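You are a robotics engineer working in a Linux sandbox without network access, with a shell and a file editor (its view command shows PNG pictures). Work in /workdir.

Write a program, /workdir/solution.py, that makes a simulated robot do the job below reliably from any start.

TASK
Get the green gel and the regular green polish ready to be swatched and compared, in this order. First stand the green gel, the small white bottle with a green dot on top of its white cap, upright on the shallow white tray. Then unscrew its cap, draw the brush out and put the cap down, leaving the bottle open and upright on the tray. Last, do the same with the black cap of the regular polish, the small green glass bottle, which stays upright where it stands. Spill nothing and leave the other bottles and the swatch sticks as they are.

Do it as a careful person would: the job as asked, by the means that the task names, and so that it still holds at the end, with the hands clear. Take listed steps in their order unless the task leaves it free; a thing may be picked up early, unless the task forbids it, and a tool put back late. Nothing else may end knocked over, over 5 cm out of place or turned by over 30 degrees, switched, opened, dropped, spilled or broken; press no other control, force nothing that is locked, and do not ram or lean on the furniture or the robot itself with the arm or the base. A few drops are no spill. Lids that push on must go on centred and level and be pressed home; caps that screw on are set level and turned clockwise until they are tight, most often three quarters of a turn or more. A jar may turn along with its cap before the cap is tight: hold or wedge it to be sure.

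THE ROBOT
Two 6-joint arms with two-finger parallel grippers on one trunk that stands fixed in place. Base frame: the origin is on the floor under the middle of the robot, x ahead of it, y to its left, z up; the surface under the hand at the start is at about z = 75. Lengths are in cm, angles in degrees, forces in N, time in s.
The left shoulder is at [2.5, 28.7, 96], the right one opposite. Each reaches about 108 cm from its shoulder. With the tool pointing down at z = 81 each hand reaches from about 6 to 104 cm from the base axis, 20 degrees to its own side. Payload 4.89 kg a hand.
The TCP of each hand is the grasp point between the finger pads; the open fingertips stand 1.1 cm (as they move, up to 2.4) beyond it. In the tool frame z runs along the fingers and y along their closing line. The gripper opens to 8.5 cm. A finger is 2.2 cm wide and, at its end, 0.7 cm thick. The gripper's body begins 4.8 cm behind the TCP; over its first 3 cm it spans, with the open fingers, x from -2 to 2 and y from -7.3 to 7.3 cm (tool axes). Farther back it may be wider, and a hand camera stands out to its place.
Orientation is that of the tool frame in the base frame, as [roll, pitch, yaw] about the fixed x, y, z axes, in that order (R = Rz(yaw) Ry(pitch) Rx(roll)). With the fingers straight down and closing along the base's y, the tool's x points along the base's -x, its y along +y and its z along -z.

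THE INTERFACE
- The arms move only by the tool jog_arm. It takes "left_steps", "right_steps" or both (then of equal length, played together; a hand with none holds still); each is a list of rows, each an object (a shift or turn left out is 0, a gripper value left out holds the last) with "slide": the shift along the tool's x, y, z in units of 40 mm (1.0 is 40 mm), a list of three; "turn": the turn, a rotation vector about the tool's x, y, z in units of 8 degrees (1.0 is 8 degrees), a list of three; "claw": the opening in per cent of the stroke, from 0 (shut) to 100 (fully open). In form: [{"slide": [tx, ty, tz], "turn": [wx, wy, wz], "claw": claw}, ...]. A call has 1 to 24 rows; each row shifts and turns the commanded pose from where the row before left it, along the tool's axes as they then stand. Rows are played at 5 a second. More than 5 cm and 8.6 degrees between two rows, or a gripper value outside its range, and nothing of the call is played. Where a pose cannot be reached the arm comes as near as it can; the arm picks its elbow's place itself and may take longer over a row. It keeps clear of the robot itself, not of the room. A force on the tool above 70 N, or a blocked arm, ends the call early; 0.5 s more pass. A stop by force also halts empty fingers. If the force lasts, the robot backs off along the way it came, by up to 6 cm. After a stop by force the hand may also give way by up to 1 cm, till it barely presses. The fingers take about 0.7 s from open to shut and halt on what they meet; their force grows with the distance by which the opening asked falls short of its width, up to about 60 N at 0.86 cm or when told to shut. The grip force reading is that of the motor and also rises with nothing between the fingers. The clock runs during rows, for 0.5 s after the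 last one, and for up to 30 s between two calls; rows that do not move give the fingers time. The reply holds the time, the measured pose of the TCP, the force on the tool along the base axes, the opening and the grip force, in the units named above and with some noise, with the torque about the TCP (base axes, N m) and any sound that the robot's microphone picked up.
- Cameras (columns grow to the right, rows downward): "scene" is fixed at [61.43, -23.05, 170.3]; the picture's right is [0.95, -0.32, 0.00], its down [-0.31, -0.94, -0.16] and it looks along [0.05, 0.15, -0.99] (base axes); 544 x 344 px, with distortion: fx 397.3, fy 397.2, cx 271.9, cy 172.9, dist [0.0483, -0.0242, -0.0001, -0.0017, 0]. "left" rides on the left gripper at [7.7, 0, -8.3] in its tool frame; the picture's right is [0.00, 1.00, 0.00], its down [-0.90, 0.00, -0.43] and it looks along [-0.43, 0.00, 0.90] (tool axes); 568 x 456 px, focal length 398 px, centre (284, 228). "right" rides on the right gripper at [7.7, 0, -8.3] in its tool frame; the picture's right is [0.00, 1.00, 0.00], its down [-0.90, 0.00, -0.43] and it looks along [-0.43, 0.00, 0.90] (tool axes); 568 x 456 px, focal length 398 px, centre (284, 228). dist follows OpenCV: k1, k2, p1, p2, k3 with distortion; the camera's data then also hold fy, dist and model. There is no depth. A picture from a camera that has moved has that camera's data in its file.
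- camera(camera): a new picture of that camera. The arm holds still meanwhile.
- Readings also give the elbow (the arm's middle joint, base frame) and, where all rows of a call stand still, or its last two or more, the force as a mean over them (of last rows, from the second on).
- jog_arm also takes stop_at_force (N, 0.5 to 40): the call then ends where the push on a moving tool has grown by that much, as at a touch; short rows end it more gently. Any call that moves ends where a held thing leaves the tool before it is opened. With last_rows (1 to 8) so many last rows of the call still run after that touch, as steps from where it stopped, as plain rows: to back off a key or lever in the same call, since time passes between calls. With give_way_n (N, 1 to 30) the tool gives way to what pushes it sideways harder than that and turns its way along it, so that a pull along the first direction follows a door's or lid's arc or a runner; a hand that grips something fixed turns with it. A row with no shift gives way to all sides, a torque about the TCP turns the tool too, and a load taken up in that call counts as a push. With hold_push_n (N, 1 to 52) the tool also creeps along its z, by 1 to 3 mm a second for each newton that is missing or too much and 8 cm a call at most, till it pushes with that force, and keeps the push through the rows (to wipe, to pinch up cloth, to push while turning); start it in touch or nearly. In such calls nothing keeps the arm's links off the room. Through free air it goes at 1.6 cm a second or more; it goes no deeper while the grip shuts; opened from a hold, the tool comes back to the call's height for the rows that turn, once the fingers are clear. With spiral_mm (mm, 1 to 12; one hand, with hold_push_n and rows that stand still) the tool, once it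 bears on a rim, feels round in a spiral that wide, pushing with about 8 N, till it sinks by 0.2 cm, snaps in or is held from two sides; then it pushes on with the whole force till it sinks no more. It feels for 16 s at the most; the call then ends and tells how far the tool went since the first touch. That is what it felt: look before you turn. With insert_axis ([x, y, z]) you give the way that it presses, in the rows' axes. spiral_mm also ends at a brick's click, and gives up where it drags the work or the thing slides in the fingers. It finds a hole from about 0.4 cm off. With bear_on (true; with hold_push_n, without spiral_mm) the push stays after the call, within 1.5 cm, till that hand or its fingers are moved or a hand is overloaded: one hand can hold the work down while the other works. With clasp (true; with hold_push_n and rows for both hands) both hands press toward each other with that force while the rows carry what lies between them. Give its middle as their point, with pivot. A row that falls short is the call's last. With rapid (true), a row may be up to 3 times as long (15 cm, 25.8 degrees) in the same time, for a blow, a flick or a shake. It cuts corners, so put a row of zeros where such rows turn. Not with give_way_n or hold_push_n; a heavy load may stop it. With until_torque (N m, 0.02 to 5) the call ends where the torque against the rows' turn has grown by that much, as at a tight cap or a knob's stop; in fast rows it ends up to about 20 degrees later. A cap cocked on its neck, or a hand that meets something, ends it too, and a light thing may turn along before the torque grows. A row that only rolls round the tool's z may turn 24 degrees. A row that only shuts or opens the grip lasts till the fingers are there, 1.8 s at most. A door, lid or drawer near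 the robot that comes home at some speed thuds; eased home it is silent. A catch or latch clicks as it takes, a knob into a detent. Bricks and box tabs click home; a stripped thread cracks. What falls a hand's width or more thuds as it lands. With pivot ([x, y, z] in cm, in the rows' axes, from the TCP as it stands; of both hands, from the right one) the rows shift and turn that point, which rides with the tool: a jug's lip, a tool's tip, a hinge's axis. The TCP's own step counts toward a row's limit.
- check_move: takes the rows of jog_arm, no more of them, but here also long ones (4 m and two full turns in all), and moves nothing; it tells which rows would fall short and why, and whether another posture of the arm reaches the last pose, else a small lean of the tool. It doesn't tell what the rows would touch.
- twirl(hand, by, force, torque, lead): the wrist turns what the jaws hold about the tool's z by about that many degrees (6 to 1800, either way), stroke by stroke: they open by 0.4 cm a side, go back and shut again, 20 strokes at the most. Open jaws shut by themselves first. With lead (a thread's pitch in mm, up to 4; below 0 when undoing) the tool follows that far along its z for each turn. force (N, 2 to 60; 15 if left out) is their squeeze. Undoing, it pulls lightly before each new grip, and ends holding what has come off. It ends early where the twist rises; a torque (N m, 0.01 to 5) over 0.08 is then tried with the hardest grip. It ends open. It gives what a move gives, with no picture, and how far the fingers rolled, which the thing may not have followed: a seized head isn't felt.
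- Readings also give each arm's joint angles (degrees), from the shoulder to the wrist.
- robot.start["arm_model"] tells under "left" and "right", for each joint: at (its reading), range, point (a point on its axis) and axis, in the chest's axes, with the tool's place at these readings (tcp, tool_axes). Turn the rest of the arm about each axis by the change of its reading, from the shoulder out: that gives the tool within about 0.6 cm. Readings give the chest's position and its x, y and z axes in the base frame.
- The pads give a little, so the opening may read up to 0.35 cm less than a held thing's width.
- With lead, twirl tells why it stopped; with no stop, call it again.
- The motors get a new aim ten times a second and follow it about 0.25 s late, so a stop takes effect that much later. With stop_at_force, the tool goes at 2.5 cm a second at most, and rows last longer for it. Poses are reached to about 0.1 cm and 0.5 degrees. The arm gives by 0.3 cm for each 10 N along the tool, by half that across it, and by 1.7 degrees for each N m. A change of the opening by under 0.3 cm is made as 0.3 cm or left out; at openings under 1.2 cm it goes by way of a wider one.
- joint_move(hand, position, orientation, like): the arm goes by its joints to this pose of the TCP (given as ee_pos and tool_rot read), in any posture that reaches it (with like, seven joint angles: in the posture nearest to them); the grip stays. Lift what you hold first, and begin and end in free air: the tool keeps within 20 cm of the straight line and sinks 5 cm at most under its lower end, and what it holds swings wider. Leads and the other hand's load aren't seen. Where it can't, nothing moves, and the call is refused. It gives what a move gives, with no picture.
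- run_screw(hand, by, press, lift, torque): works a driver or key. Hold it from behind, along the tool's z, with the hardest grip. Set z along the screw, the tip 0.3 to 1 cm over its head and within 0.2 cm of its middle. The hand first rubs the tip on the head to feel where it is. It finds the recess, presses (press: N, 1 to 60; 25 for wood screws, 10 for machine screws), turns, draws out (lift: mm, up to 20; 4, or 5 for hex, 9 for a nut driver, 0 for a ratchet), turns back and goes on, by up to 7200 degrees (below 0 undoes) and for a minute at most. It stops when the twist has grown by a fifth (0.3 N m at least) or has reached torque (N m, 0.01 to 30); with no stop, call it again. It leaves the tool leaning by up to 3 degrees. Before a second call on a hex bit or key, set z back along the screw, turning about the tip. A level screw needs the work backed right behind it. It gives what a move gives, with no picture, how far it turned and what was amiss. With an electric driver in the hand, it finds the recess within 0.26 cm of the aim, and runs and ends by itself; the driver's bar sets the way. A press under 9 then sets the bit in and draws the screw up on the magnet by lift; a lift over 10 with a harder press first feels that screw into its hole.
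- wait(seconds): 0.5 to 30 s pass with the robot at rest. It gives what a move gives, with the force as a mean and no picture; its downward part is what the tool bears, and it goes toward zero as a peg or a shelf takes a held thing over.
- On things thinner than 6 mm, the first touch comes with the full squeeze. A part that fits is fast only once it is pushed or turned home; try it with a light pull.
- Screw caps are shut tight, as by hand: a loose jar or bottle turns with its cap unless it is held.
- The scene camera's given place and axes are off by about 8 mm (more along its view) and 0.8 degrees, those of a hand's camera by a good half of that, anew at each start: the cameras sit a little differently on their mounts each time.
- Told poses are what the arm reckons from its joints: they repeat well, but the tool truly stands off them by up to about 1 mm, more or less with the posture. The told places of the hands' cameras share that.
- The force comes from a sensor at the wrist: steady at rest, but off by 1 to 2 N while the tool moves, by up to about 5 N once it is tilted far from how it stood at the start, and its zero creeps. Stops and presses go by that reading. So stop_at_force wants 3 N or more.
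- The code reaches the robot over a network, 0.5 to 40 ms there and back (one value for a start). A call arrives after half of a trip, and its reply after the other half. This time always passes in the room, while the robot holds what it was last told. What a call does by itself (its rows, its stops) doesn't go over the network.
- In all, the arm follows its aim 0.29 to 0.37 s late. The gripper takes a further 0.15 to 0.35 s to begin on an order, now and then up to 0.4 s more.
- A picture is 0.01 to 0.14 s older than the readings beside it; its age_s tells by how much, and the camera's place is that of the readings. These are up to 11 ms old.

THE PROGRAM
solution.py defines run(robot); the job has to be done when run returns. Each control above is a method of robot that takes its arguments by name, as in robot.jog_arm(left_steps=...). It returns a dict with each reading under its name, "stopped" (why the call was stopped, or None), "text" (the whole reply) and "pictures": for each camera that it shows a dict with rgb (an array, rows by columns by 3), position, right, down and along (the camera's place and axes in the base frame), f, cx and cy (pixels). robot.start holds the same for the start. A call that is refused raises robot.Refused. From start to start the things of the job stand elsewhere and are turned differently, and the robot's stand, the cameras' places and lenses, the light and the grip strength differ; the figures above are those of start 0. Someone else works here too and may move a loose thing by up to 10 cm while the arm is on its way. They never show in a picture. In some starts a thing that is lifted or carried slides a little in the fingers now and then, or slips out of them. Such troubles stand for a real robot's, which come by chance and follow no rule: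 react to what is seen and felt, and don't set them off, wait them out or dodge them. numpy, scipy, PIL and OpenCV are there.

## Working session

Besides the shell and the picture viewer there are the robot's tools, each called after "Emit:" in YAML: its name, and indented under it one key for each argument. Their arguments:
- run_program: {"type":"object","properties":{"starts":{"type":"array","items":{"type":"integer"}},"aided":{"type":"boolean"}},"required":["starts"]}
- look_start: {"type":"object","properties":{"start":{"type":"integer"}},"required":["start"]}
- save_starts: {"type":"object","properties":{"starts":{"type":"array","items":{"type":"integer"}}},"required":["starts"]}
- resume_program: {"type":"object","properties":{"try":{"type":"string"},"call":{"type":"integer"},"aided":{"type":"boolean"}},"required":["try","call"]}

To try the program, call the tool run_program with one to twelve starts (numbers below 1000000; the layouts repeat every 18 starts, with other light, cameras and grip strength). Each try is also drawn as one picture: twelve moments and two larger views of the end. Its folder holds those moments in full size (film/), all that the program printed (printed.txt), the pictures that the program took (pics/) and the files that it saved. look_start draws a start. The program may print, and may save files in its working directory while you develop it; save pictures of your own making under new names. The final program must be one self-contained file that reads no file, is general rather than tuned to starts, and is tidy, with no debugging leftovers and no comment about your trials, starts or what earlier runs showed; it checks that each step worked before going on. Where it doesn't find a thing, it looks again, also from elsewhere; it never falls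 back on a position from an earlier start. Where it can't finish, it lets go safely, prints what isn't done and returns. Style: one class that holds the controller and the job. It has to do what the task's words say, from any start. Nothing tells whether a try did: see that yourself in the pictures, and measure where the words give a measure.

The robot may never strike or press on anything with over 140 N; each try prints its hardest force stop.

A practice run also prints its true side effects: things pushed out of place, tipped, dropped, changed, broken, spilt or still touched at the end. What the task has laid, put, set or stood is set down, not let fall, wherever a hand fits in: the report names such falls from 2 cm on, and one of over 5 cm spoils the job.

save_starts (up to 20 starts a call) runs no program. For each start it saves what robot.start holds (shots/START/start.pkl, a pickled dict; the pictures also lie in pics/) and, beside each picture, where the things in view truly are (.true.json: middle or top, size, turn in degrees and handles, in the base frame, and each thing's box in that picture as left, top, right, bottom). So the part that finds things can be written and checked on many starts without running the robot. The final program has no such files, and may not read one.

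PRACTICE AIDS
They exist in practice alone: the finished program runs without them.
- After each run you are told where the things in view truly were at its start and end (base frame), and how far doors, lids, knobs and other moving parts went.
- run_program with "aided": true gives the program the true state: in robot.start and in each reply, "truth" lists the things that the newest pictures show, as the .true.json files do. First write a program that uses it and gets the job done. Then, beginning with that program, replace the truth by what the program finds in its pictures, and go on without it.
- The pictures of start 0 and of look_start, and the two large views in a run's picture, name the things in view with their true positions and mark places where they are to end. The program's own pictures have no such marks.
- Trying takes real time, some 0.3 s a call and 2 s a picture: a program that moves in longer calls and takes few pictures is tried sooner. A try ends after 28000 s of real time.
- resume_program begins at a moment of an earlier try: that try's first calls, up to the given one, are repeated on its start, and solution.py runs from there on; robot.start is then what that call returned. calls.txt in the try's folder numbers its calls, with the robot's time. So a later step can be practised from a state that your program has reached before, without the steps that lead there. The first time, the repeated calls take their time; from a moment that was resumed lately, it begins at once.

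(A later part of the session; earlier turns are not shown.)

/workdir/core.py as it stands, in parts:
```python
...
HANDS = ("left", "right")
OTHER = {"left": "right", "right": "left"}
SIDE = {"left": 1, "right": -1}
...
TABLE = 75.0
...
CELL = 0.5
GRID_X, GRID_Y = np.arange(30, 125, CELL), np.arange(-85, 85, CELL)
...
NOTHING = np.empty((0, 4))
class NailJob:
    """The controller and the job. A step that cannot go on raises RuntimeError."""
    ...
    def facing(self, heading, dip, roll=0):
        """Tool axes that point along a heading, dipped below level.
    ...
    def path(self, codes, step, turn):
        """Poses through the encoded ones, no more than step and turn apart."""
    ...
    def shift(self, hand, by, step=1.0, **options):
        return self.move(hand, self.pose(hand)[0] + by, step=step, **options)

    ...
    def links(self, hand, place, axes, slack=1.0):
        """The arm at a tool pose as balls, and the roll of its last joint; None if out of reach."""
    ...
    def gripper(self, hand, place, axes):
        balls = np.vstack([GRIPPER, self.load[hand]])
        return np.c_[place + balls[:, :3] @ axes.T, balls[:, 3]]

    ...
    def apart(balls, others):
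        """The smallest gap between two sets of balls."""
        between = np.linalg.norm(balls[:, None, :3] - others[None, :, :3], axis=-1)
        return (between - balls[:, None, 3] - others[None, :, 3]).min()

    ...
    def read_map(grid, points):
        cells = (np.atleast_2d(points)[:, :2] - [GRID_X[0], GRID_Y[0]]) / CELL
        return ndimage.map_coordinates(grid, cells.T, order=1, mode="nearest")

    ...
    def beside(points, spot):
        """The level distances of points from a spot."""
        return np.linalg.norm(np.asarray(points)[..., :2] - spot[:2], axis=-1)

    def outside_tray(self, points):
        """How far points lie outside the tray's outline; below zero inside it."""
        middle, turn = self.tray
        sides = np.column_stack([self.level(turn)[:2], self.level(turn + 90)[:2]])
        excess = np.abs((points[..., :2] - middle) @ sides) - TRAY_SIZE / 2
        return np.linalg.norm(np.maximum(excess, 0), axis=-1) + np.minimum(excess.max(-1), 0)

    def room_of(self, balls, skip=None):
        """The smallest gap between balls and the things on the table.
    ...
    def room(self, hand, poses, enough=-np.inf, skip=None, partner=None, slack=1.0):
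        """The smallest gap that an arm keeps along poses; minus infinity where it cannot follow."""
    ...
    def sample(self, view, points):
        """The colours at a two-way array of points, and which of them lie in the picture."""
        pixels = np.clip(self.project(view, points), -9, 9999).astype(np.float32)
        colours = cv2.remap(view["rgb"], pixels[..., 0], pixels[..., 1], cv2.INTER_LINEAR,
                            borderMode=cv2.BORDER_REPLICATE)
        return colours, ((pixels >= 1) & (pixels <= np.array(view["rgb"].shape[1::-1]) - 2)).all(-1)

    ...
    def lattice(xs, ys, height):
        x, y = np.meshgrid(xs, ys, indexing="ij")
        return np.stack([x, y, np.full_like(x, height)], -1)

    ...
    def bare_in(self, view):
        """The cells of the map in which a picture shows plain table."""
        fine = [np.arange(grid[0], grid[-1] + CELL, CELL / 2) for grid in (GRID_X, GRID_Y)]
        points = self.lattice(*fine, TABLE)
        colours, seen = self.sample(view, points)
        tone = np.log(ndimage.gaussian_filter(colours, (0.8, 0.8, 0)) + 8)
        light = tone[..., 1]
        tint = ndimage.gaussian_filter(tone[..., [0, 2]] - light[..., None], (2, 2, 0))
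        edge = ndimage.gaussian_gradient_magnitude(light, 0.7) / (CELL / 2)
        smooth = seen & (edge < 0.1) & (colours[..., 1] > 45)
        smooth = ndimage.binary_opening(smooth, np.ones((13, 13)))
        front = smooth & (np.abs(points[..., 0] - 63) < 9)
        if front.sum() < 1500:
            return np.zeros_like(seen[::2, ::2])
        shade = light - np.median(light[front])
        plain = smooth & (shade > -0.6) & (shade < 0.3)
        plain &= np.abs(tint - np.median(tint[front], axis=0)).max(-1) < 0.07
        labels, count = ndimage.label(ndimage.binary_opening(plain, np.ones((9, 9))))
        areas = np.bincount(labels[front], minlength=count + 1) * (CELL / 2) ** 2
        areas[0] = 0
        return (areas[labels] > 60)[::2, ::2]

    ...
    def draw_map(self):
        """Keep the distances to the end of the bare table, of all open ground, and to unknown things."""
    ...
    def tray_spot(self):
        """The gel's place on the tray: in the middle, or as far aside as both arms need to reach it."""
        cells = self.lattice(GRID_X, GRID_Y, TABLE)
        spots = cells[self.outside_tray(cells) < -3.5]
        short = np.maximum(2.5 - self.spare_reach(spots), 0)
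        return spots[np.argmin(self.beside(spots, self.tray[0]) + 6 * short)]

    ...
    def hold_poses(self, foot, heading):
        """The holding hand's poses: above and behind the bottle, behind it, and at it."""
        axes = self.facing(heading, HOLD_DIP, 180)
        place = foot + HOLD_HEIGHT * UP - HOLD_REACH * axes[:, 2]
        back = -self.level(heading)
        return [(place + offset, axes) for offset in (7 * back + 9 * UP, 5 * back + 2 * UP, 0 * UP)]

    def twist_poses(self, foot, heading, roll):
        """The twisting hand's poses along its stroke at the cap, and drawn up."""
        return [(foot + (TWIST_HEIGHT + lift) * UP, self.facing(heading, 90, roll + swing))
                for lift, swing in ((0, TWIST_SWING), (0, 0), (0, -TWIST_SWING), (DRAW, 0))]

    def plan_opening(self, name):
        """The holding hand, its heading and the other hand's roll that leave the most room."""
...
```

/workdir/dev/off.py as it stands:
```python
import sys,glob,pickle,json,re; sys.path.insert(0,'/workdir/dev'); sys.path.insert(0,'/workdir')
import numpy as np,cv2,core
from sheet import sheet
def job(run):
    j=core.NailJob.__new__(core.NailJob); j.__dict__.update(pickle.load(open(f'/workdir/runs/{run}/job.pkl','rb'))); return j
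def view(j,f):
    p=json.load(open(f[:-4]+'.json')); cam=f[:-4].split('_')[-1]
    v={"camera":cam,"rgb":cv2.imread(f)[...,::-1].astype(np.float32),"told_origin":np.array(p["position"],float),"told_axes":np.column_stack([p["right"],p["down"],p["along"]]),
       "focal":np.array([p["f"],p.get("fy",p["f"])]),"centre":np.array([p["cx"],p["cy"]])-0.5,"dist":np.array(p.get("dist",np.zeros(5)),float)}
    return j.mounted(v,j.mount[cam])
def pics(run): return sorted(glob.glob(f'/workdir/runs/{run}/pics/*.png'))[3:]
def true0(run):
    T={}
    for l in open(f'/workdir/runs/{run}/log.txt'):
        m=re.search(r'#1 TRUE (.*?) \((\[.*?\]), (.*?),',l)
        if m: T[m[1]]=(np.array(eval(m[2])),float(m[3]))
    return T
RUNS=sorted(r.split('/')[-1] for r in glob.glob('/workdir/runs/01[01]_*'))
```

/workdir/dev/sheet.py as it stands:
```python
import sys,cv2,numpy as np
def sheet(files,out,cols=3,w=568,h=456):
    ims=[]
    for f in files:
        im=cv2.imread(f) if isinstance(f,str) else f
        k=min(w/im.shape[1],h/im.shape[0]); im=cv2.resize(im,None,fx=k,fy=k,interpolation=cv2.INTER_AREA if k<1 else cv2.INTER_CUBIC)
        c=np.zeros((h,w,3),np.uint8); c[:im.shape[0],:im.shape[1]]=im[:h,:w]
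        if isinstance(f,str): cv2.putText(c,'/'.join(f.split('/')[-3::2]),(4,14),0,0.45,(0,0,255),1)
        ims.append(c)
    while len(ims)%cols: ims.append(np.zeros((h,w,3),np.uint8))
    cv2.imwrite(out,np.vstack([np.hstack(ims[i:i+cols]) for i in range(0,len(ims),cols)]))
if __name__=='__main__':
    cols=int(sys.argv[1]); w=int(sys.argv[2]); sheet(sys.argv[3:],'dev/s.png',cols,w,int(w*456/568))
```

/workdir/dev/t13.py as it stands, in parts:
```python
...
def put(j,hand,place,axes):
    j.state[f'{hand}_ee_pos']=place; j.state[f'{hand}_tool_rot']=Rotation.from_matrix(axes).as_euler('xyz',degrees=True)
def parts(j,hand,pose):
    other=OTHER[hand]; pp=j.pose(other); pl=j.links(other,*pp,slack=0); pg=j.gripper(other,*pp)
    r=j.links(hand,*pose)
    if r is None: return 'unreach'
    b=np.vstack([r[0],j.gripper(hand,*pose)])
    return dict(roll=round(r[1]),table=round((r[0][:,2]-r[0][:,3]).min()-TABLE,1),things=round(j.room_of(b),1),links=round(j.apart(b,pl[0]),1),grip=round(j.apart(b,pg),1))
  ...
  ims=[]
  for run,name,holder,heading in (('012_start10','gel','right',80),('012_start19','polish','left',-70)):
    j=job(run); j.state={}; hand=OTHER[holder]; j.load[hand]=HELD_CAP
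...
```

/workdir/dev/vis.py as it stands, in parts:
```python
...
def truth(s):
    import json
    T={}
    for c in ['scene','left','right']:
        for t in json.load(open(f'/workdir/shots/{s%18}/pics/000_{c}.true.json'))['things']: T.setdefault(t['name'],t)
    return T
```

View /workdir/dev/s.png

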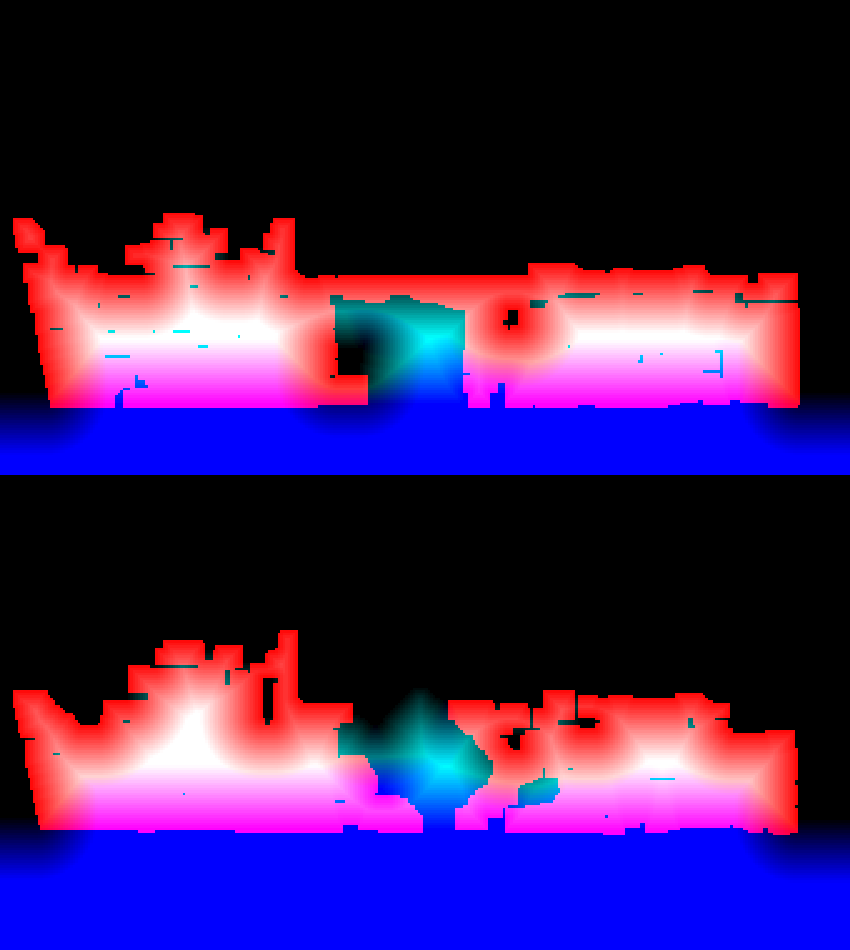

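```bash
cd /workdir && sed -n '111,124p;143,150p' runs/012_start19/calls.txt | cut -c1-200; grep -l leant runs/*/log.txt; grep -h leant runs/01[012]*/log.txt | cut -c1-150 | head -20; ls runs/012_start19/film; cd dev; cat > t14.py <<'E'
from t13 import *
j=job('012_start19'); j.state={}; j.opened=set(); j.caps={}
foot=j.foot['gel']; hp=j.hold_poses(foot,-70)[-1]; put(j,'left',*hp)
for p in j.twist_poses(foot,-70,0):
    put(j,'right',*p)
    L=j.links('left',*hp)[0]; R=np.vstack([j.links('right',*p)[0],j.gripper('right',*p)])
    d=np.linalg.norm(L[:,None,:3]-R[None,:,:3],axis=-1)-L[:,None,3]-R[None,:,3]; a,b=np.unravel_index(d.argmin(),d.shape)
    print(round(d.min(),1),a,np.round(L[a],1),b,np.round(R[b],1),parts(j,'left',hp))
print(np.round(L,1)); print(np.round(j.gripper('left',*hp),1))
G=j.gripper('left',*hp); print('self',j.apart(L[6:14],G))
E
python3 t14.py
```

```text
111 178.4 s camera
112 180.0 s jog_arm
113 181.7 s jog_arm
114 184.4 s jog_arm
115 185.7 s jog_arm
116 187.3 s jog_arm
117 188.4 s jog_arm
118 191.3 s jog_arm
119 192.8 s jog_arm
120 194.3 s jog_arm
121 196.0 s jog_arm
122 197.5 s jog_arm
123 198.6 s jog_arm
124 201.5 s jog_arm
143 234.0 s jog_arm
144 235.6 s jog_arm
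145 237.2 s jog_arm
146 238.7 s jog_arm
147 239.8 s jog_arm
148 242.7 s jog_arm
149 244.2 s jog_arm
150 245.7 s jog_arm
runs/012_start19/log.txt
   #116 !! jog_arm t=187.3 None ['the left forearm leant on something, up to 5 N']
   #117 !! jog_arm t=188.4 None ['the left forearm leant on something, up to 5 N']
   #118 !! jog_arm t=191.3 None ['the left forearm leant on something, up to 19 N']
   #146 !! jog_arm t=238.7 None ['the left forearm leant on something, up to 8 N']
   #147 !! jog_arm t=239.8 None ['the left forearm leant on something, up to 8 N']
   #148 !! jog_arm t=242.7 None ['the left forearm leant on something, up to 8 N']
00_0s.png
01_21s.png
02_48s.png
03_78s.png
04_103s.png
05_132s.png
06_164s.png
07_207s.png
08_262s.png
09_327s.png
10_404s.png
11_500s.png
4.3 25 [63.7 11.1 83.9  4.2] 27 [63.5  1.2 86.7  1.8] {'roll': -141, 'table': np.float64(1.0), 'things': np.float64(0.3), 'links': np.float64(2.9), 'grip': np.float64(1.1)}
4.4 25 [63.7 11.1 83.9  4.2] 37 [65.2  6.8 93.4  1.9] {'roll': -141, 'table': np.float64(1.0), 'things': np.float64(0.3), 'links': np.float64(2.9), 'grip': np.float64(-0.1)}
4.3 25 [63.7 11.1 83.9  4.2] 32 [70.2  3.6 86.7  1.8] {'roll': -141, 'table': np.float64(1.0), 'things': np.float64(0.3), 'links': np.float64(2.9), 'grip': np.float64(1.1)}
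8.5 25 [63.7 11.1 83.9  4.2] 26 [65.  -2.  88.7  1.3] {'roll': -141, 'table': np.float64(1.0), 'things': np.float64(0.3), 'links': np.float64(8.2), 'grip': np.float64(4.3)}
[[  4.1  28.7  96.    6. ]
 [ 11.2  27.7 100.5   6. ]
 [ 18.3  26.7 105.1   6. ]
 [ 25.4  25.6 109.6   6. ]
 [ 32.5  24.6 114.1   6. ]
 [ 39.7  23.6 118.6   6. ]
 [ 41.6  36.8 118.6   4.5]
 [ 43.5  36.5 113.4   4.5]
 [ 45.4  36.3 108.1   4.5]
 [ 47.4  36.  102.9   4.5]
 [ 49.3  35.7  97.6   4.5]
 [ 51.2  35.4  92.4   4.5]
 [ 53.1  35.1  87.1   4.5]
 [ 55.1  34.9  81.9   4.5]
 [ 55.4  36.8  81.9   4.5]
 [ 54.6  31.8  81.9   4.5]
 [ 53.9  26.7  81.9   4.5]
 [ 53.1  21.6  81.9   4.5]
 [ 51.7  21.8  80.5   4.5]
 [ 54.6  21.4  83.3   4.5]
 [ 57.4  21.   86.1   4.5]
 [ 60.2  20.6  88.8   4.5]
 [ 59.6  22.3  89.7   4.2]
 [ 61.   18.5  87.8   4.2]
 [ 62.3  14.8  85.9   4.2]
 [ 63.7  11.1  83.9   4.2]]
[[71.   0.4 77.8  1.3]
 [71.3  4.8 79.8  1.8]
 [70.5  8.8 81.7  1.8]
 [65.3 10.2 77.3  0.4]
 [64.2 13.1 78.9  0.4]
 [65.  -1.8 77.8  1.3]
 [61.9  1.4 79.8  1.8]
 [59.9  5.  81.7  1.8]
 [63.   9.3 77.3  0.4]
 [62.  12.3 78.9  0.4]
 [65.5  6.  81.3  2.2]
 [65.8  5.4 90.1  1.9]]
self 18.892030494085414
```

View /workdir/runs/012_start19/film.png

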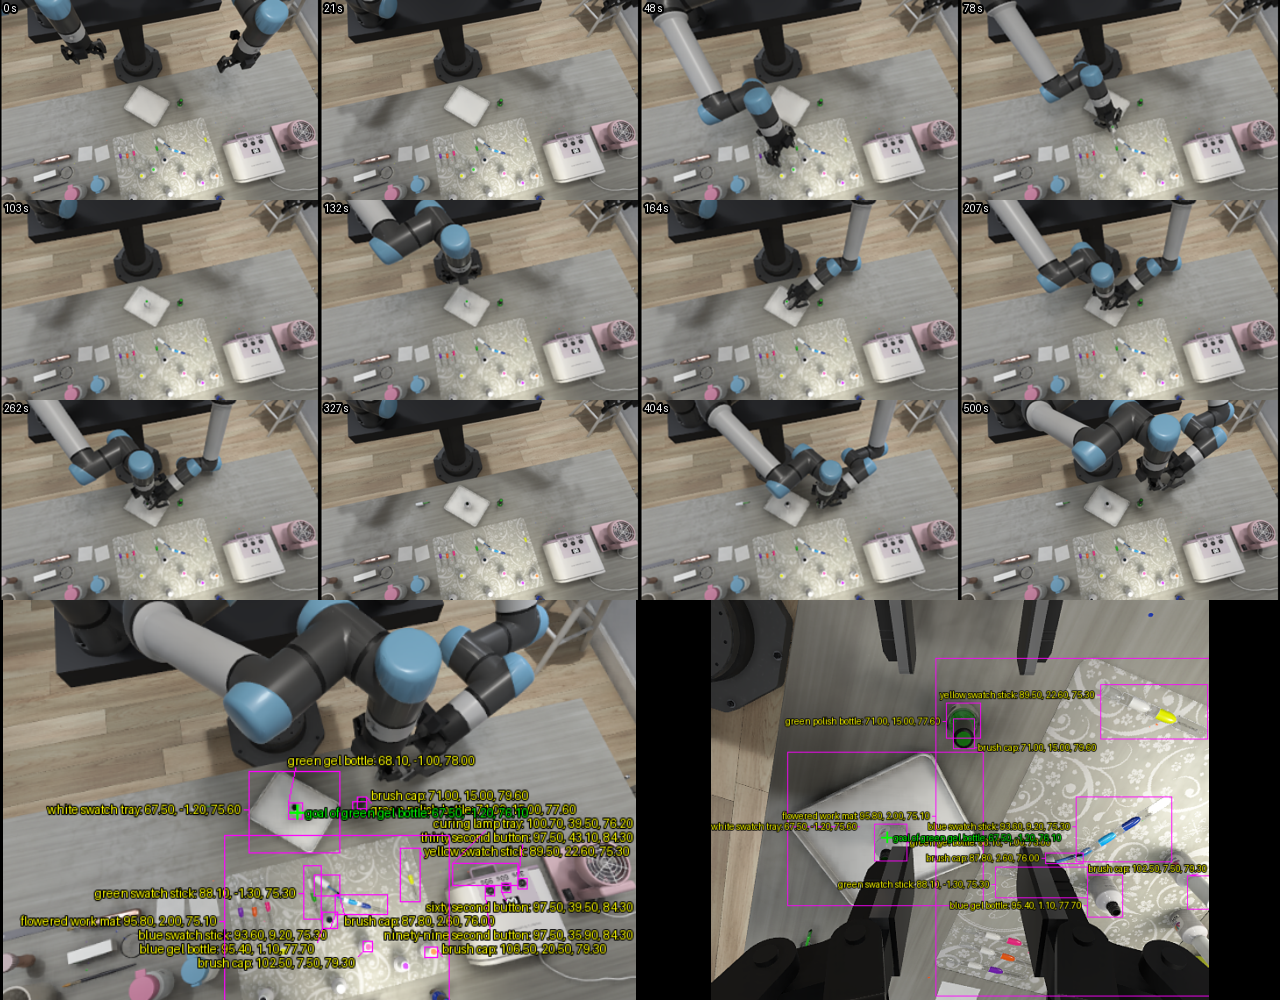

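```bash
cd /workdir/dev && cat > t15.py <<'E'
from t13 import *
import sys
run,name=sys.argv[1:3]
j=job(run); j.state={}; j.opened=set() if name=='gel' else {'gel'}; j.load={h:NOTHING for h in HANDS}
if name=='gel': j.caps={}
foot=j.foot[name]; print(foot)
for holder in HANDS:
  for heading in range(40,150,10):
    heading*=-SIDE[holder]
    hold=j.hold_poses(foot,heading); out=[]
    r=j.links(holder,*hold[-1])
    if r is None: print(holder,heading,'unreach'); continue
    b=np.vstack([r[0],j.gripper(holder,*hold[-1])])
    for roll in (0,180):
        tw=j.twist_poses(foot,heading,roll)
        out+=[round(j.room(holder,hold[1:],skip=name,partner=tw[1]),1),round(j.room(OTHER[holder],tw,skip=name,partner=hold[-1]),1)]
    print(holder,heading,'roll',round(r[1]),'table',round((r[0][:,2]-r[0][:,3]).min()-TABLE,1),'things',round(j.room_of(b,name),1),[float(o) for o in out])
E
python3 t15.py 012_start19 gel;  python3 t15.py 012_start19 polish
```

```text
[68.03932815 -0.88689259 75.3       ]
left -40 roll -170 table -1.3 things 5.1 [-1.3, 4.3, -1.3, 4.3]
left -50 roll -162 table -0.9 things 3.8 [-0.9, 4.3, -0.9, 4.3]
left -60 roll -153 table -0.3 things 3.0 [-0.3, 4.3, -0.3, 4.3]
left -70 roll -141 table 1.0 things 2.6 [-0.4, 4.3, -0.4, 4.3]
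left -80 roll -125 table 3.2 things 0.5 [-0.9, 4.3, -0.9, 4.3]
left -90 roll -104 table 4.7 things -1.3 [-1.3, 4.3, -1.3, 4.3]
left -100 roll -81 table 4.7 things -2.1 [-2.1, 4.3, -2.1, 4.3]
left -110 roll -61 table 4.7 things -1.5 [-1.8, -inf, -1.8, 4.3]
left -120 roll -47 table 4.7 things -3.6 [-3.6, -inf, -3.6, 4.3]
left -130 roll -36 table 4.7 things -4.2 [-4.2, -inf, -4.2, 4.3]
left -140 roll -28 table 4.7 things -4.2 [-4.2, -inf, -4.2, 4.3]
right 40 roll 169 table -1.2 things 6.9 [-1.2, 4.3, -1.2, 4.3]
right 50 roll 161 table -0.9 things 5.6 [-0.9, 4.3, -0.9, 4.3]
right 60 roll 151 table -0.1 things 4.8 [-0.1, 4.3, -0.1, 4.3]
right 70 roll 139 table 1.2 things 4.0 [1.0, 4.3, 1.0, 4.3]
right 80 roll 122 table 3.7 things 1.2 [0.3, 4.3, 0.3, 4.3]
right 90 roll 100 table 4.7 things -1.7 [-1.7, 4.3, -1.7, 4.3]
right 100 roll 78 table 4.7 things -3.8 [-3.8, 4.3, -3.8, 4.3]
right 110 roll 59 table 4.7 things -2.8 [-2.8, -inf, -2.8, 4.3]
right 120 roll 45 table 4.7 things -1.7 [-1.8, -inf, -1.8, 4.3]
right 130 roll 35 table 4.7 things -3.3 [-3.8, -inf, -3.8, 4.3]
right 140 roll 27 table 4.7 things -3.8 [-3.8, -inf, -3.8, 4.3]
[70.96462581 15.14846251 75.05      ]
left -40 roll -159 table -1.0 things 4.2 [-1.0, 0.3, -1.0, 0.3]
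left -50 roll -148 table -0.1 things 3.7 [-0.1, -0.2, -0.1, -0.2]
left -60 roll -134 table 1.6 things 3.1 [1.6, -0.3, 1.6, -0.3]
left -70 roll -116 table 4.4 things 2.6 [2.6, -0.3, 2.6, -0.3]
left -80 roll -93 table 4.5 things 2.2 [0.9, -0.2, 0.9, -0.2]
left -90 roll -72 table 4.5 things 1.1 [0.3, -0.3, 0.3, -0.3]
left -100 roll -54 table 4.5 things -1.6 [-1.7, -inf, -1.7, -0.3]
left -110 roll -42 table 4.5 things -4.1 [-4.1, -inf, -4.1, -0.2]
left -120 roll -32 table 4.5 things -3.3 [-4.0, -inf, -4.0, -0.3]
left -130 roll -25 table 4.5 things -3.3 [-3.3, -inf, -3.3, -0.3]
left -140 roll -20 table 4.5 things -4.2 [-4.2, -inf, -4.2, -0.3]
right 40 roll 175 table -1.7 things 1.2 [-inf, -0.3, -inf, -inf]
right 50 roll 169 table -1.5 things -1.2 [-1.5, -0.3, -1.5, -0.3]
right 60 roll 162 table -1.2 things -1.3 [-1.3, -0.3, -1.3, -0.3]
right 70 roll 153 table -0.5 things -1.0 [-1.0, -0.2, -1.0, -0.2]
right 80 roll 141 table 0.7 things -1.8 [-1.8, -0.3, -1.8, -0.3]
right 90 roll 125 table 2.8 things -1.8 [-1.8, -0.3, -1.8, -0.3]
right 100 roll 105 table 4.5 things -2.2 [-2.2, -0.2, -2.2, -0.2]
right 110 roll 82 table 4.5 things -1.8 [-1.8, -0.3, -1.8, -0.3]
right 120 roll 62 table 4.5 things -2.2 [-2.2, -inf, -2.2, -0.3]
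right 130 roll 47 table 4.5 things -4.1 [-inf, -inf, -inf, -0.2]
right 140 unreach
```

```bash
cd /workdir/dev && cat > t16.py <<'E'
from off import *
from core import *
run=sys.argv[1]; idx=[int(a) for a in sys.argv[2:]]
j=job(run); P=pics(run)
ims=[]
for i in idx:
    v=view(j,P[i]); print(P[i], np.round(v['origin'],1))
    xs=np.arange(95,40,-0.15); ys=np.arange(75,-75,-0.15)
    c,s=j.sample(v,j.lattice(xs,ys,TABLE)); c=c*s[...,None]
    b=j.bare_in(v); m=j.read_map(b.astype(float),j.lattice(xs,ys,TABLE).reshape(-1,3)).reshape(s.shape)>0.5
    c=np.ascontiguousarray(c[...,::-1].astype(np.uint8)); cv2.drawContours(c,cv2.findContours(m.astype(np.uint8),cv2.RETR_LIST,cv2.CHAIN_APPROX_NONE)[0],-1,(0,0,255),1)
    ims.append(c)
cv2.imwrite('s.png',np.vstack(ims))
E
ls ../runs/012_start19/pics | head -50 | tr '\n' ' '; python3 t16.py 012_start19 0 2 3
```

```text
000_left.json 000_left.png 000_right.json 000_right.png 000_scene.json 000_scene.png 004_left.json 004_left.png 006_left.json 006_left.png 010_right.json 010_right.png 013_right.json 013_right.png 015_scene.json 015_scene.png 019_right.json 019_right.png 022_right.json 022_right.png 025_right.json 025_right.png 027_right.json 027_right.png 030_right.json 030_right.png 032_right.json 032_right.png 035_right.json 035_right.png 037_right.json 037_right.png 043_right.json 043_right.png 049_right.json 049_right.png 052_right.json 052_right.png 054_right.json 054_right.png 056_right.json 056_right.png 059_right.json 059_right.png 061_right.json 061_right.png 063_right.json 063_right.png 066_right.json 066_right.png /workdir/runs/012_start19/pics/004_left.png [ 52.4  13.9 117.3]
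/workdir/runs/012_start19/pics/010_right.png [ 52.3 -14.2 117.3]
/workdir/runs/012_start19/pics/013_right.png [ 52.3 -48.1 117.2]
```

View /workdir/dev/s.png

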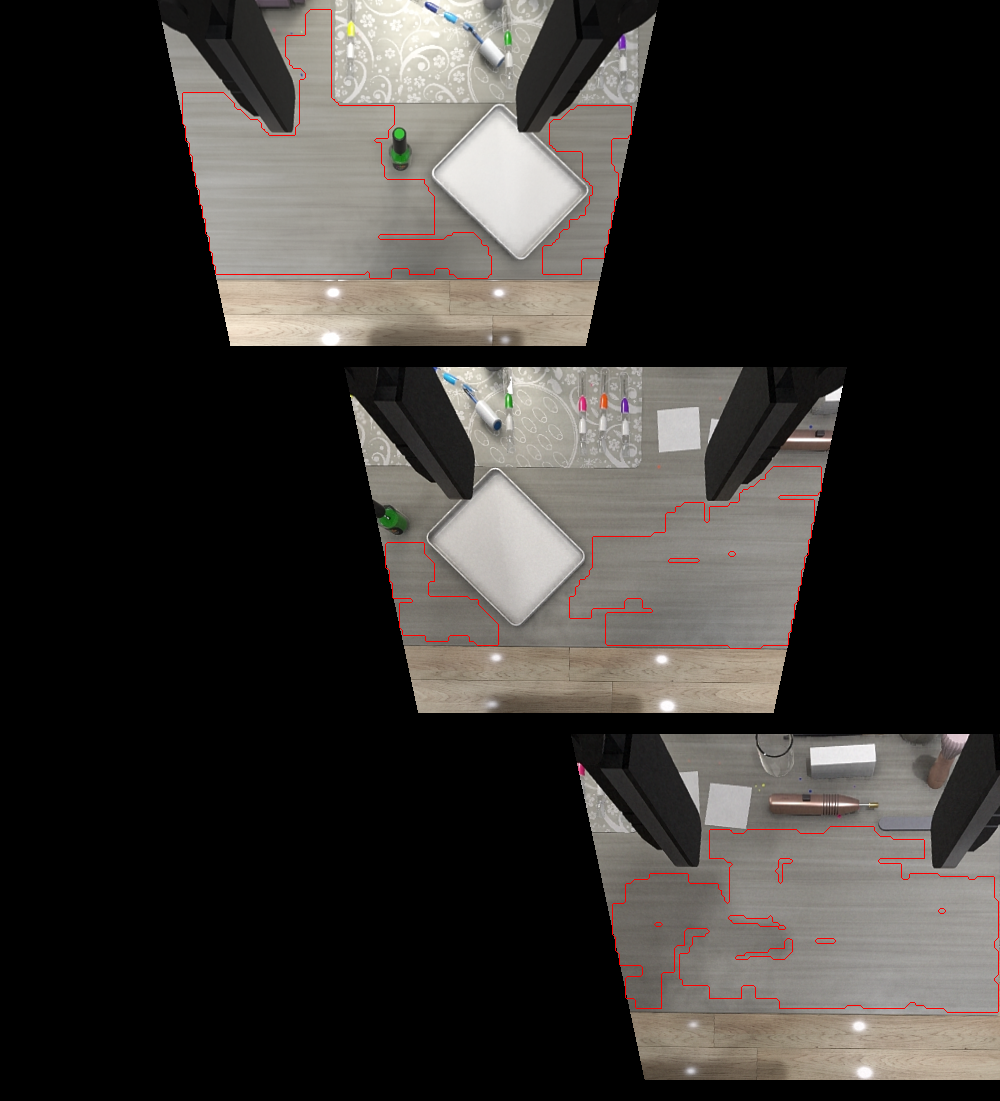

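```bash
cd /workdir/dev && cat > t17.py <<'E'
from off import *
from core import *
def crit(j,view):
    self=j
    fine = [np.arange(grid[0], grid[-1] + CELL, CELL / 2) for grid in (GRID_X, GRID_Y)]
    points = self.lattice(*fine, TABLE)
    colours, seen = self.sample(view, points)
    tone = np.log(ndimage.gaussian_filter(colours, (0.8, 0.8, 0)) + 8)
    light = tone[..., 1]
    tint = ndimage.gaussian_filter(tone[..., [0, 2]] - light[..., None], (2, 2, 0))
    edge = ndimage.gaussian_gradient_magnitude(light, 0.7) / (CELL / 2)
    smooth0 = seen & (edge < 0.1) & (colours[..., 1] > 45)
    smooth = ndimage.binary_opening(smooth0, np.ones((13, 13)))
    front = smooth & (np.abs(points[..., 0] - 63) < 9)
    shade = light - np.median(light[front])
    dt=np.abs(tint - np.median(tint[front], axis=0)).max(-1)
    im=np.dstack([(dt>0.07)*255,((shade<-.6)|(shade>.3))*255,(edge>0.1)*255])*seen[...,None]
    im=np.where(im.any(-1,keepdims=True),im,colours[...,::-1]*0.6*seen[...,None])
    return im[:260][::-1,::-1].astype(np.uint8)
ims=[]
for run,idx in (('012_start19',(0,2)),('012_start10',(0,2)),('012_start2',(0,2)),('012_start17',(0,3))):
    j=job(run); P=pics(run)
    ims.append(np.hstack([crit(j,view(j,P[i])) for i in idx]))
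cv2.imwrite('s.png',np.vstack(ims))
E
python3 t17.py
```

```text
(no output)
```

View /workdir/dev/s.png

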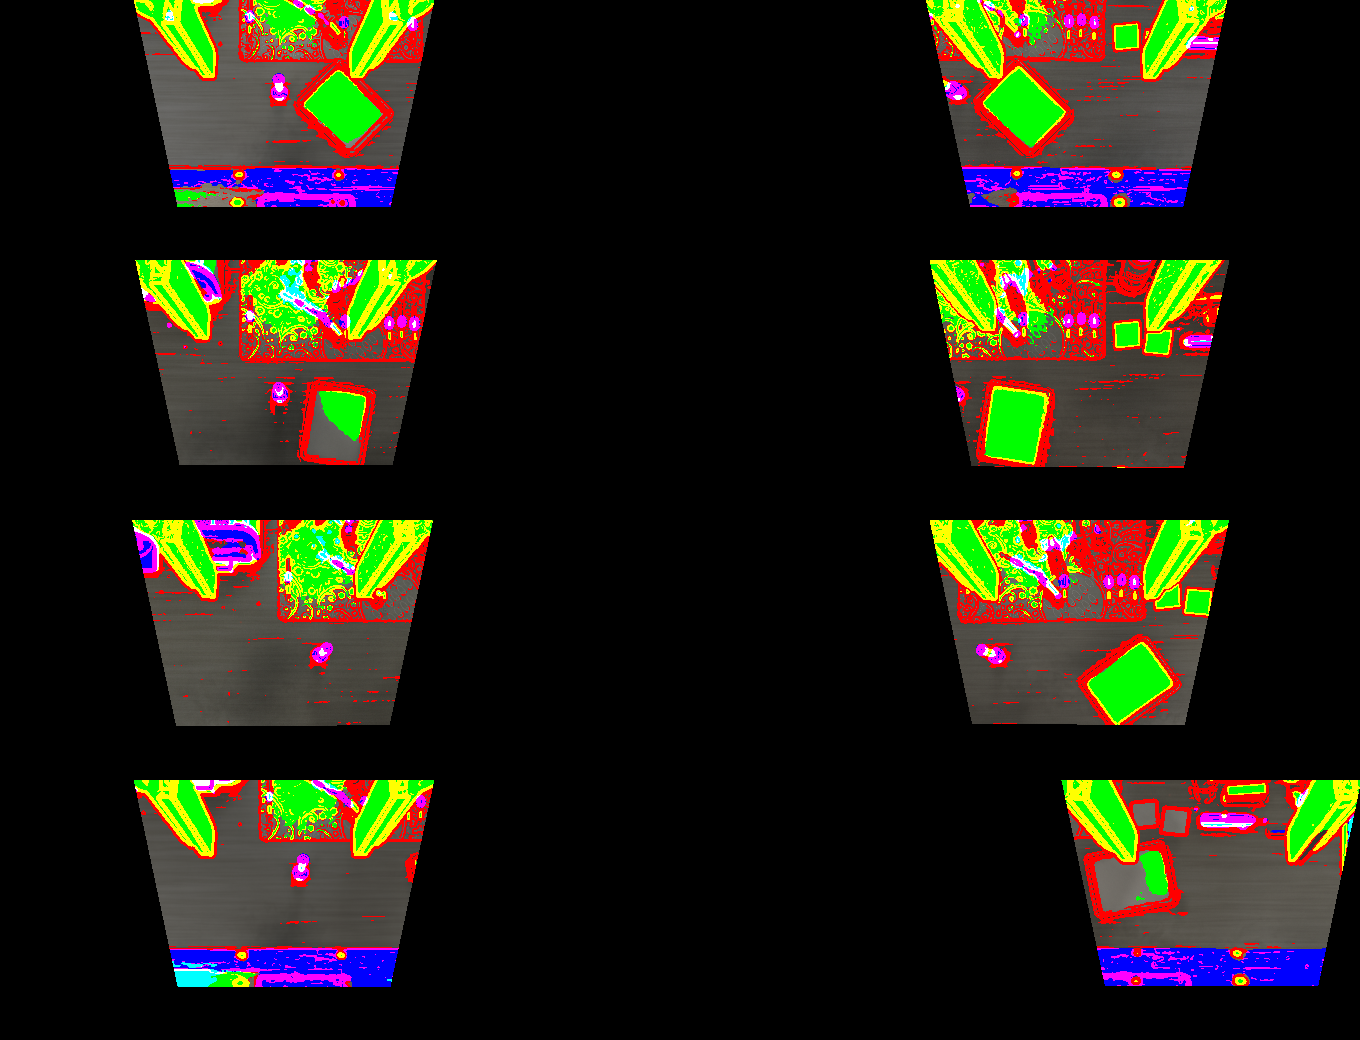

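```bash
cd /workdir && python3 - <<'E'
s=open('core.py').read()
a='''        smooth = seen & (edge < 0.1) & (colours[..., 1] > 45)
'''
b='''        edge = ndimage.binary_propagation(edge > STRONG, mask=edge > WEAK)
        smooth = seen & ~edge & (colours[..., 1] > 45)
'''
assert a in s
open('dev/core_try.py','w').write(s.replace(a,b))
E
cd dev && cat > t18.py <<'E'
from off import *
from core import *
import core_try
runs=sorted(r.split('/')[-1] for r in glob.glob('/workdir/runs/012_*'))+RUNS
data=[]
for run in runs:
    j=job(run); T=true0(run); pol=T['green polish bottle'][0]; j.tray=(T['white swatch tray'][0][:2],T['white swatch tray'][1])
    vs=[view(j,f) for f in pics(run)[:5] if 'scene' not in f]; vs=[v for v in vs if v['origin'][2]>110]
    data.append((run,j,pol,vs))
for strong,weak in ((0.1,0.1),(0.16,0.1),(0.22,0.1),(0.22,0.12),(0.3,0.12),(0.3,0.15)):
    core_try.STRONG,core_try.WEAK=strong,weak
    hit=[];fal=[]
    for run,j,pol,vs in data:
        c=j.lattice(GRID_X,GRID_Y,75.)
        bare=np.any([core_try.NailJob.bare_in(j,v) for v in vs],0)
        seen=np.any([j.sample(v,c)[1] for v in vs],0)
        strip=seen&(c[...,0]>pol[0]-15)&(c[...,0]<min(pol[0]+7,73))&(j.outside_tray(c)>3)&(j.beside(c,pol)>6)&(np.abs(c[...,1])<60)
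        mat=(c[...,0]>pol[0]+10)&(c[...,0]<pol[0]+38)&(np.abs(c[...,1]-pol[1]+13)<22)
        hit.append(((~bare)&strip).sum()*.25); fal.append((bare&mat).sum()*.25)
    print(strong,weak,'missed',np.round(hit).astype(int).tolist(),'\n      mat',np.round(fal).astype(int).tolist())
E
python3 t18.py
```

```text
0.1 0.1 missed [48, 32, 7, 0, 18, 17, 31, 20, 1, 24, 0, 5, 18, 11, 28, 40, 53, 0, 20, 0, 11, 5, 28, 32, 34, 60] 
      mat [0, 0, 0, 0, 0, 0, 0, 0, 0, 0, 0, 0, 0, 0, 0, 0, 0, 0, 0, 0, 0, 0, 0, 0, 0, 0]
0.16 0.1 missed [0, 0, 0, 0, 0, 0, 0, 0, 0, 0, 0, 0, 0, 0, 0, 1, 0, 0, 2, 0, 0, 0, 0, 1, 2, 0] 
      mat [0, 0, 0, 0, 0, 0, 0, 0, 0, 0, 0, 0, 0, 0, 0, 0, 0, 0, 0, 0, 0, 0, 0, 0, 0, 0]
0.22 0.1 missed [0, 0, 0, 0, 0, 0, 0, 0, 0, 0, 0, 0, 0, 0, 0, 0, 0, 0, 2, 0, 0, 0, 0, 1, 2, 0] 
      mat [0, 0, 0, 0, 0, 0, 0, 0, 0, 0, 0, 0, 0, 0, 0, 0, 0, 0, 0, 0, 0, 0, 0, 0, 0, 0]
0.22 0.12 missed [0, 0, 0, 0, 0, 0, 0, 0, 0, 0, 0, 0, 0, 0, 0, 0, 0, 0, 2, 0, 0, 0, 0, 1, 0, 0] 
      mat [0, 0, 0, 0, 0, 0, 0, 0, 0, 0, 0, 0, 0, 0, 0, 0, 0, 0, 0, 0, 0, 0, 0, 0, 0, 0]
0.3 0.12 missed [0, 0, 0, 0, 0, 0, 0, 0, 0, 0, 0, 0, 0, 0, 0, 0, 0, 0, 2, 0, 0, 0, 0, 1, 0, 0] 
      mat [0, 0, 0, 0, 0, 0, 0, 0, 0, 0, 0, 0, 0, 0, 0, 0, 0, 0, 0, 0, 0, 0, 0, 0, 0, 0]
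0.3 0.15 missed [0, 0, 0, 0, 0, 0, 0, 0, 0, 0, 0, 0, 0, 0, 0, 0, 0, 0, 1, 0, 0, 0, 0, 1, 0, 0] 
      mat [0, 0, 0, 0, 0, 0, 0, 0, 3, 0, 0, 0, 0, 0, 0, 0, 0, 0, 0, 4, 0, 0, 0, 0, 0, 4]
```

```bash
cd /workdir && rm dev/core_try.py && python3 - <<'E'
s=open('core.py').read()
def rep(a,b,n=1):
    global s
    assert s.count(a)==n,(a,s.count(a))
    s=s.replace(a,b)
rep('''        smooth = seen & (edge < 0.1) & (colours[..., 1] > 45)
''','''        outlines = ndimage.binary_propagation(edge > 0.22, mask=edge > 0.12)
        smooth = seen & ~outlines & (colours[..., 1] > 45)
''')
open('core.py','w').write(s)
E
cd dev && cat > lay.py <<'E'
from t13 import *
import vis,os
def mapped(run):
    """job with a map rebuilt from the first survey of a run"""
    j=job(run); T=true0(run); pol=T['green polish bottle'][0]
    vs=[view(j,f) for f in pics(run)[:5] if 'scene' not in f]; vs=[v for v in vs if v['origin'][2]>110]
    return np.any([j.bare_in(v) for v in vs],0),pol,T['white swatch tray']
if not os.path.exists('maps.pkl'):
    M={}
    for run in sorted(r.split('/')[-1] for r in glob.glob('/workdir/runs/012_*')): M[run]=mapped(run)
    pickle.dump(M,open('maps.pkl','wb'))
M=pickle.load(open('maps.pkl','rb'))
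def layout(s):
    T=vis.truth(s); tr=T['white swatch tray']; pol=np.r_[T['green polish bottle']['centre'][:2],75.05]
    j=job('012_start2'); j.state={}; j.caps={}; j.opened=set(); j.load={h:NOTHING for h in HANDS}
    j.tray=(np.array(tr['centre'][:2]),tr['yaw']); c=j.lattice(GRID_X,GRID_Y,75.)
    votes=[ndimage.shift(b.astype(float),(pol-p)[:2]/CELL,order=0) for b,p,t in M.values() if abs(p[0]-pol[0])<6]
    j.bare=(np.mean(votes,0)>0.45)|((c[...,0]>pol[0]-16.5)&(c[...,0]<pol[0]+8)&(np.abs(c[...,1])<60)&(j.beside(c,pol)>3))
    j.foot={'polish':pol,'gel':j.tray_spot()+[0,0,.3]}; j.draw_map()
    for h in HANDS: put(j,h,np.array([52,64*SIDE[h],108.]),j.facing(0,100))
    return j
E
cat > t19.py <<'E'
from lay import *
for s in range(18):
    j=layout(s); out=[]
    for name in ('gel','polish'):
        foot=j.foot[name]; holder,heading,roll=j.plan_opening(name); hold=j.hold_poses(foot,heading); tw=j.twist_poses(foot,heading,roll)
        r=j.links(holder,*hold[-1]); b=np.vstack([r[0],j.gripper(holder,*hold[-1])])
        out.append(f"{name} {holder:5} {heading:4} {roll:3} table {(r[0][:,2]-r[0][:,3]).min()-TABLE:4.1f} things {j.room_of(b,name):4.1f} room {j.room(holder,hold[1:],skip=name,partner=tw[1]):4.1f} {j.room(OTHER[holder],tw,skip=name,partner=hold[-1]):4.1f}")
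        j.opened.add(name)
    print(f"{s:2}",np.round(j.foot['gel'][:2]),np.round(j.foot['polish'][:2]),' | '.join(out))
E
python3 t19.py
```

```text
 0 [ 64. -22.] [71.  5.] gel right   80   0 table  4.7 things  9.0 room  2.9  4.3 | polish left   -80   0 table  4.5 things  2.5 room  2.5  1.9
 1 [68. -1.] [71. 15.] gel right   90   0 table  4.7 things  5.0 room  2.9  4.3 | polish left   -70   0 table  4.4 things  3.4 room  2.9  2.1
 2 [ 54. -27.] [61.  5.] gel right   70   0 table  4.7 things 11.3 room  2.9  4.3 | polish left   -80   0 table  4.5 things  2.5 room  2.5  2.4
 3 [62. -6.] [71. 15.] gel left   -90   0 table  4.6 things  4.2 room  2.9  4.3 | polish left   -70   0 table  4.4 things  3.4 room  2.9  2.1
 4 [ 62. -16.] [71. 15.] gel right   80   0 table  4.7 things 11.0 room  2.9  4.3 | polish left   -70   0 table  4.4 things  3.4 room  2.9  2.1
 5 [ 56. -31.] [61. 10.] gel right   70   0 table  4.7 things 10.9 room  2.9  4.3 | polish left   -70   0 table  3.0 things  3.4 room  2.9  2.6
 6 [ 59. -26.] [66. 10.] gel right   80   0 table  4.7 things 11.2 room  2.9  4.3 | polish left   -70   0 table  3.0 things  3.4 room  2.9  2.6
 7 [ 56. -22.] [66. 10.] gel right   80   0 table  4.7 things 12.7 room  2.9  4.3 | polish left   -70   0 table  3.0 things  3.4 room  2.9  2.6
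 8 [ 62. -12.] [66. 10.] gel right   80   0 table  4.7 things  7.0 room  2.9  4.3 | polish left   -70   0 table  3.0 things  3.4 room  2.9  2.6
 9 [ 54. -14.] [66. 15.] gel right   80   0 table  4.7 things 14.5 room  2.9  4.3 | polish left   -70   0 table  4.5 things  3.4 room  2.9  2.6
10 [54.  1.] [61. 15.] gel right   90   0 table  4.7 things  9.1 room  2.9  4.3 | polish left   -70   0 table  4.5 things  3.4 room  2.9  2.6
11 [52. -5.] [61. 10.] gel right   90   0 table  4.7 things 10.1 room  2.9  4.3 | polish left   -70   0 table  3.0 things  3.4 room  2.9  2.6
12 [ 61. -28.] [66.  5.] gel right   80   0 table  4.7 things  8.6 room  2.9  4.3 | polish left   -80   0 table  4.5 things  2.5 room  2.5  2.4
13 [ 59. -27.] [66. 10.] gel right   80   0 table  4.7 things 11.1 room  2.9  4.3 | polish left   -70   0 table  3.0 things  3.4 room  2.9  2.6
14 [ 64. -11.] [71.  5.] gel right   80   0 table  4.7 things  9.0 room  2.9  4.3 | polish left   -80   0 table  4.5 things  2.5 room  2.5  1.9
15 [ 59. -28.] [66. 15.] gel right   80   0 table  4.7 things 10.6 room  2.9  4.3 | polish left   -70   0 table  4.5 things  3.4 room  2.9  2.6
16 [ 60. -18.] [66. 15.] gel right   80   0 table  4.7 things  9.3 room  2.9  4.3 | polish left   -70   0 table  4.5 things  3.4 room  2.9  2.6
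17 [ 64. -24.] [71. 10.] gel right   80   0 table  4.7 things  9.7 room  2.9  4.3 | polish left   -70   0 table  2.9 things  3.4 room  2.9  2.1
```

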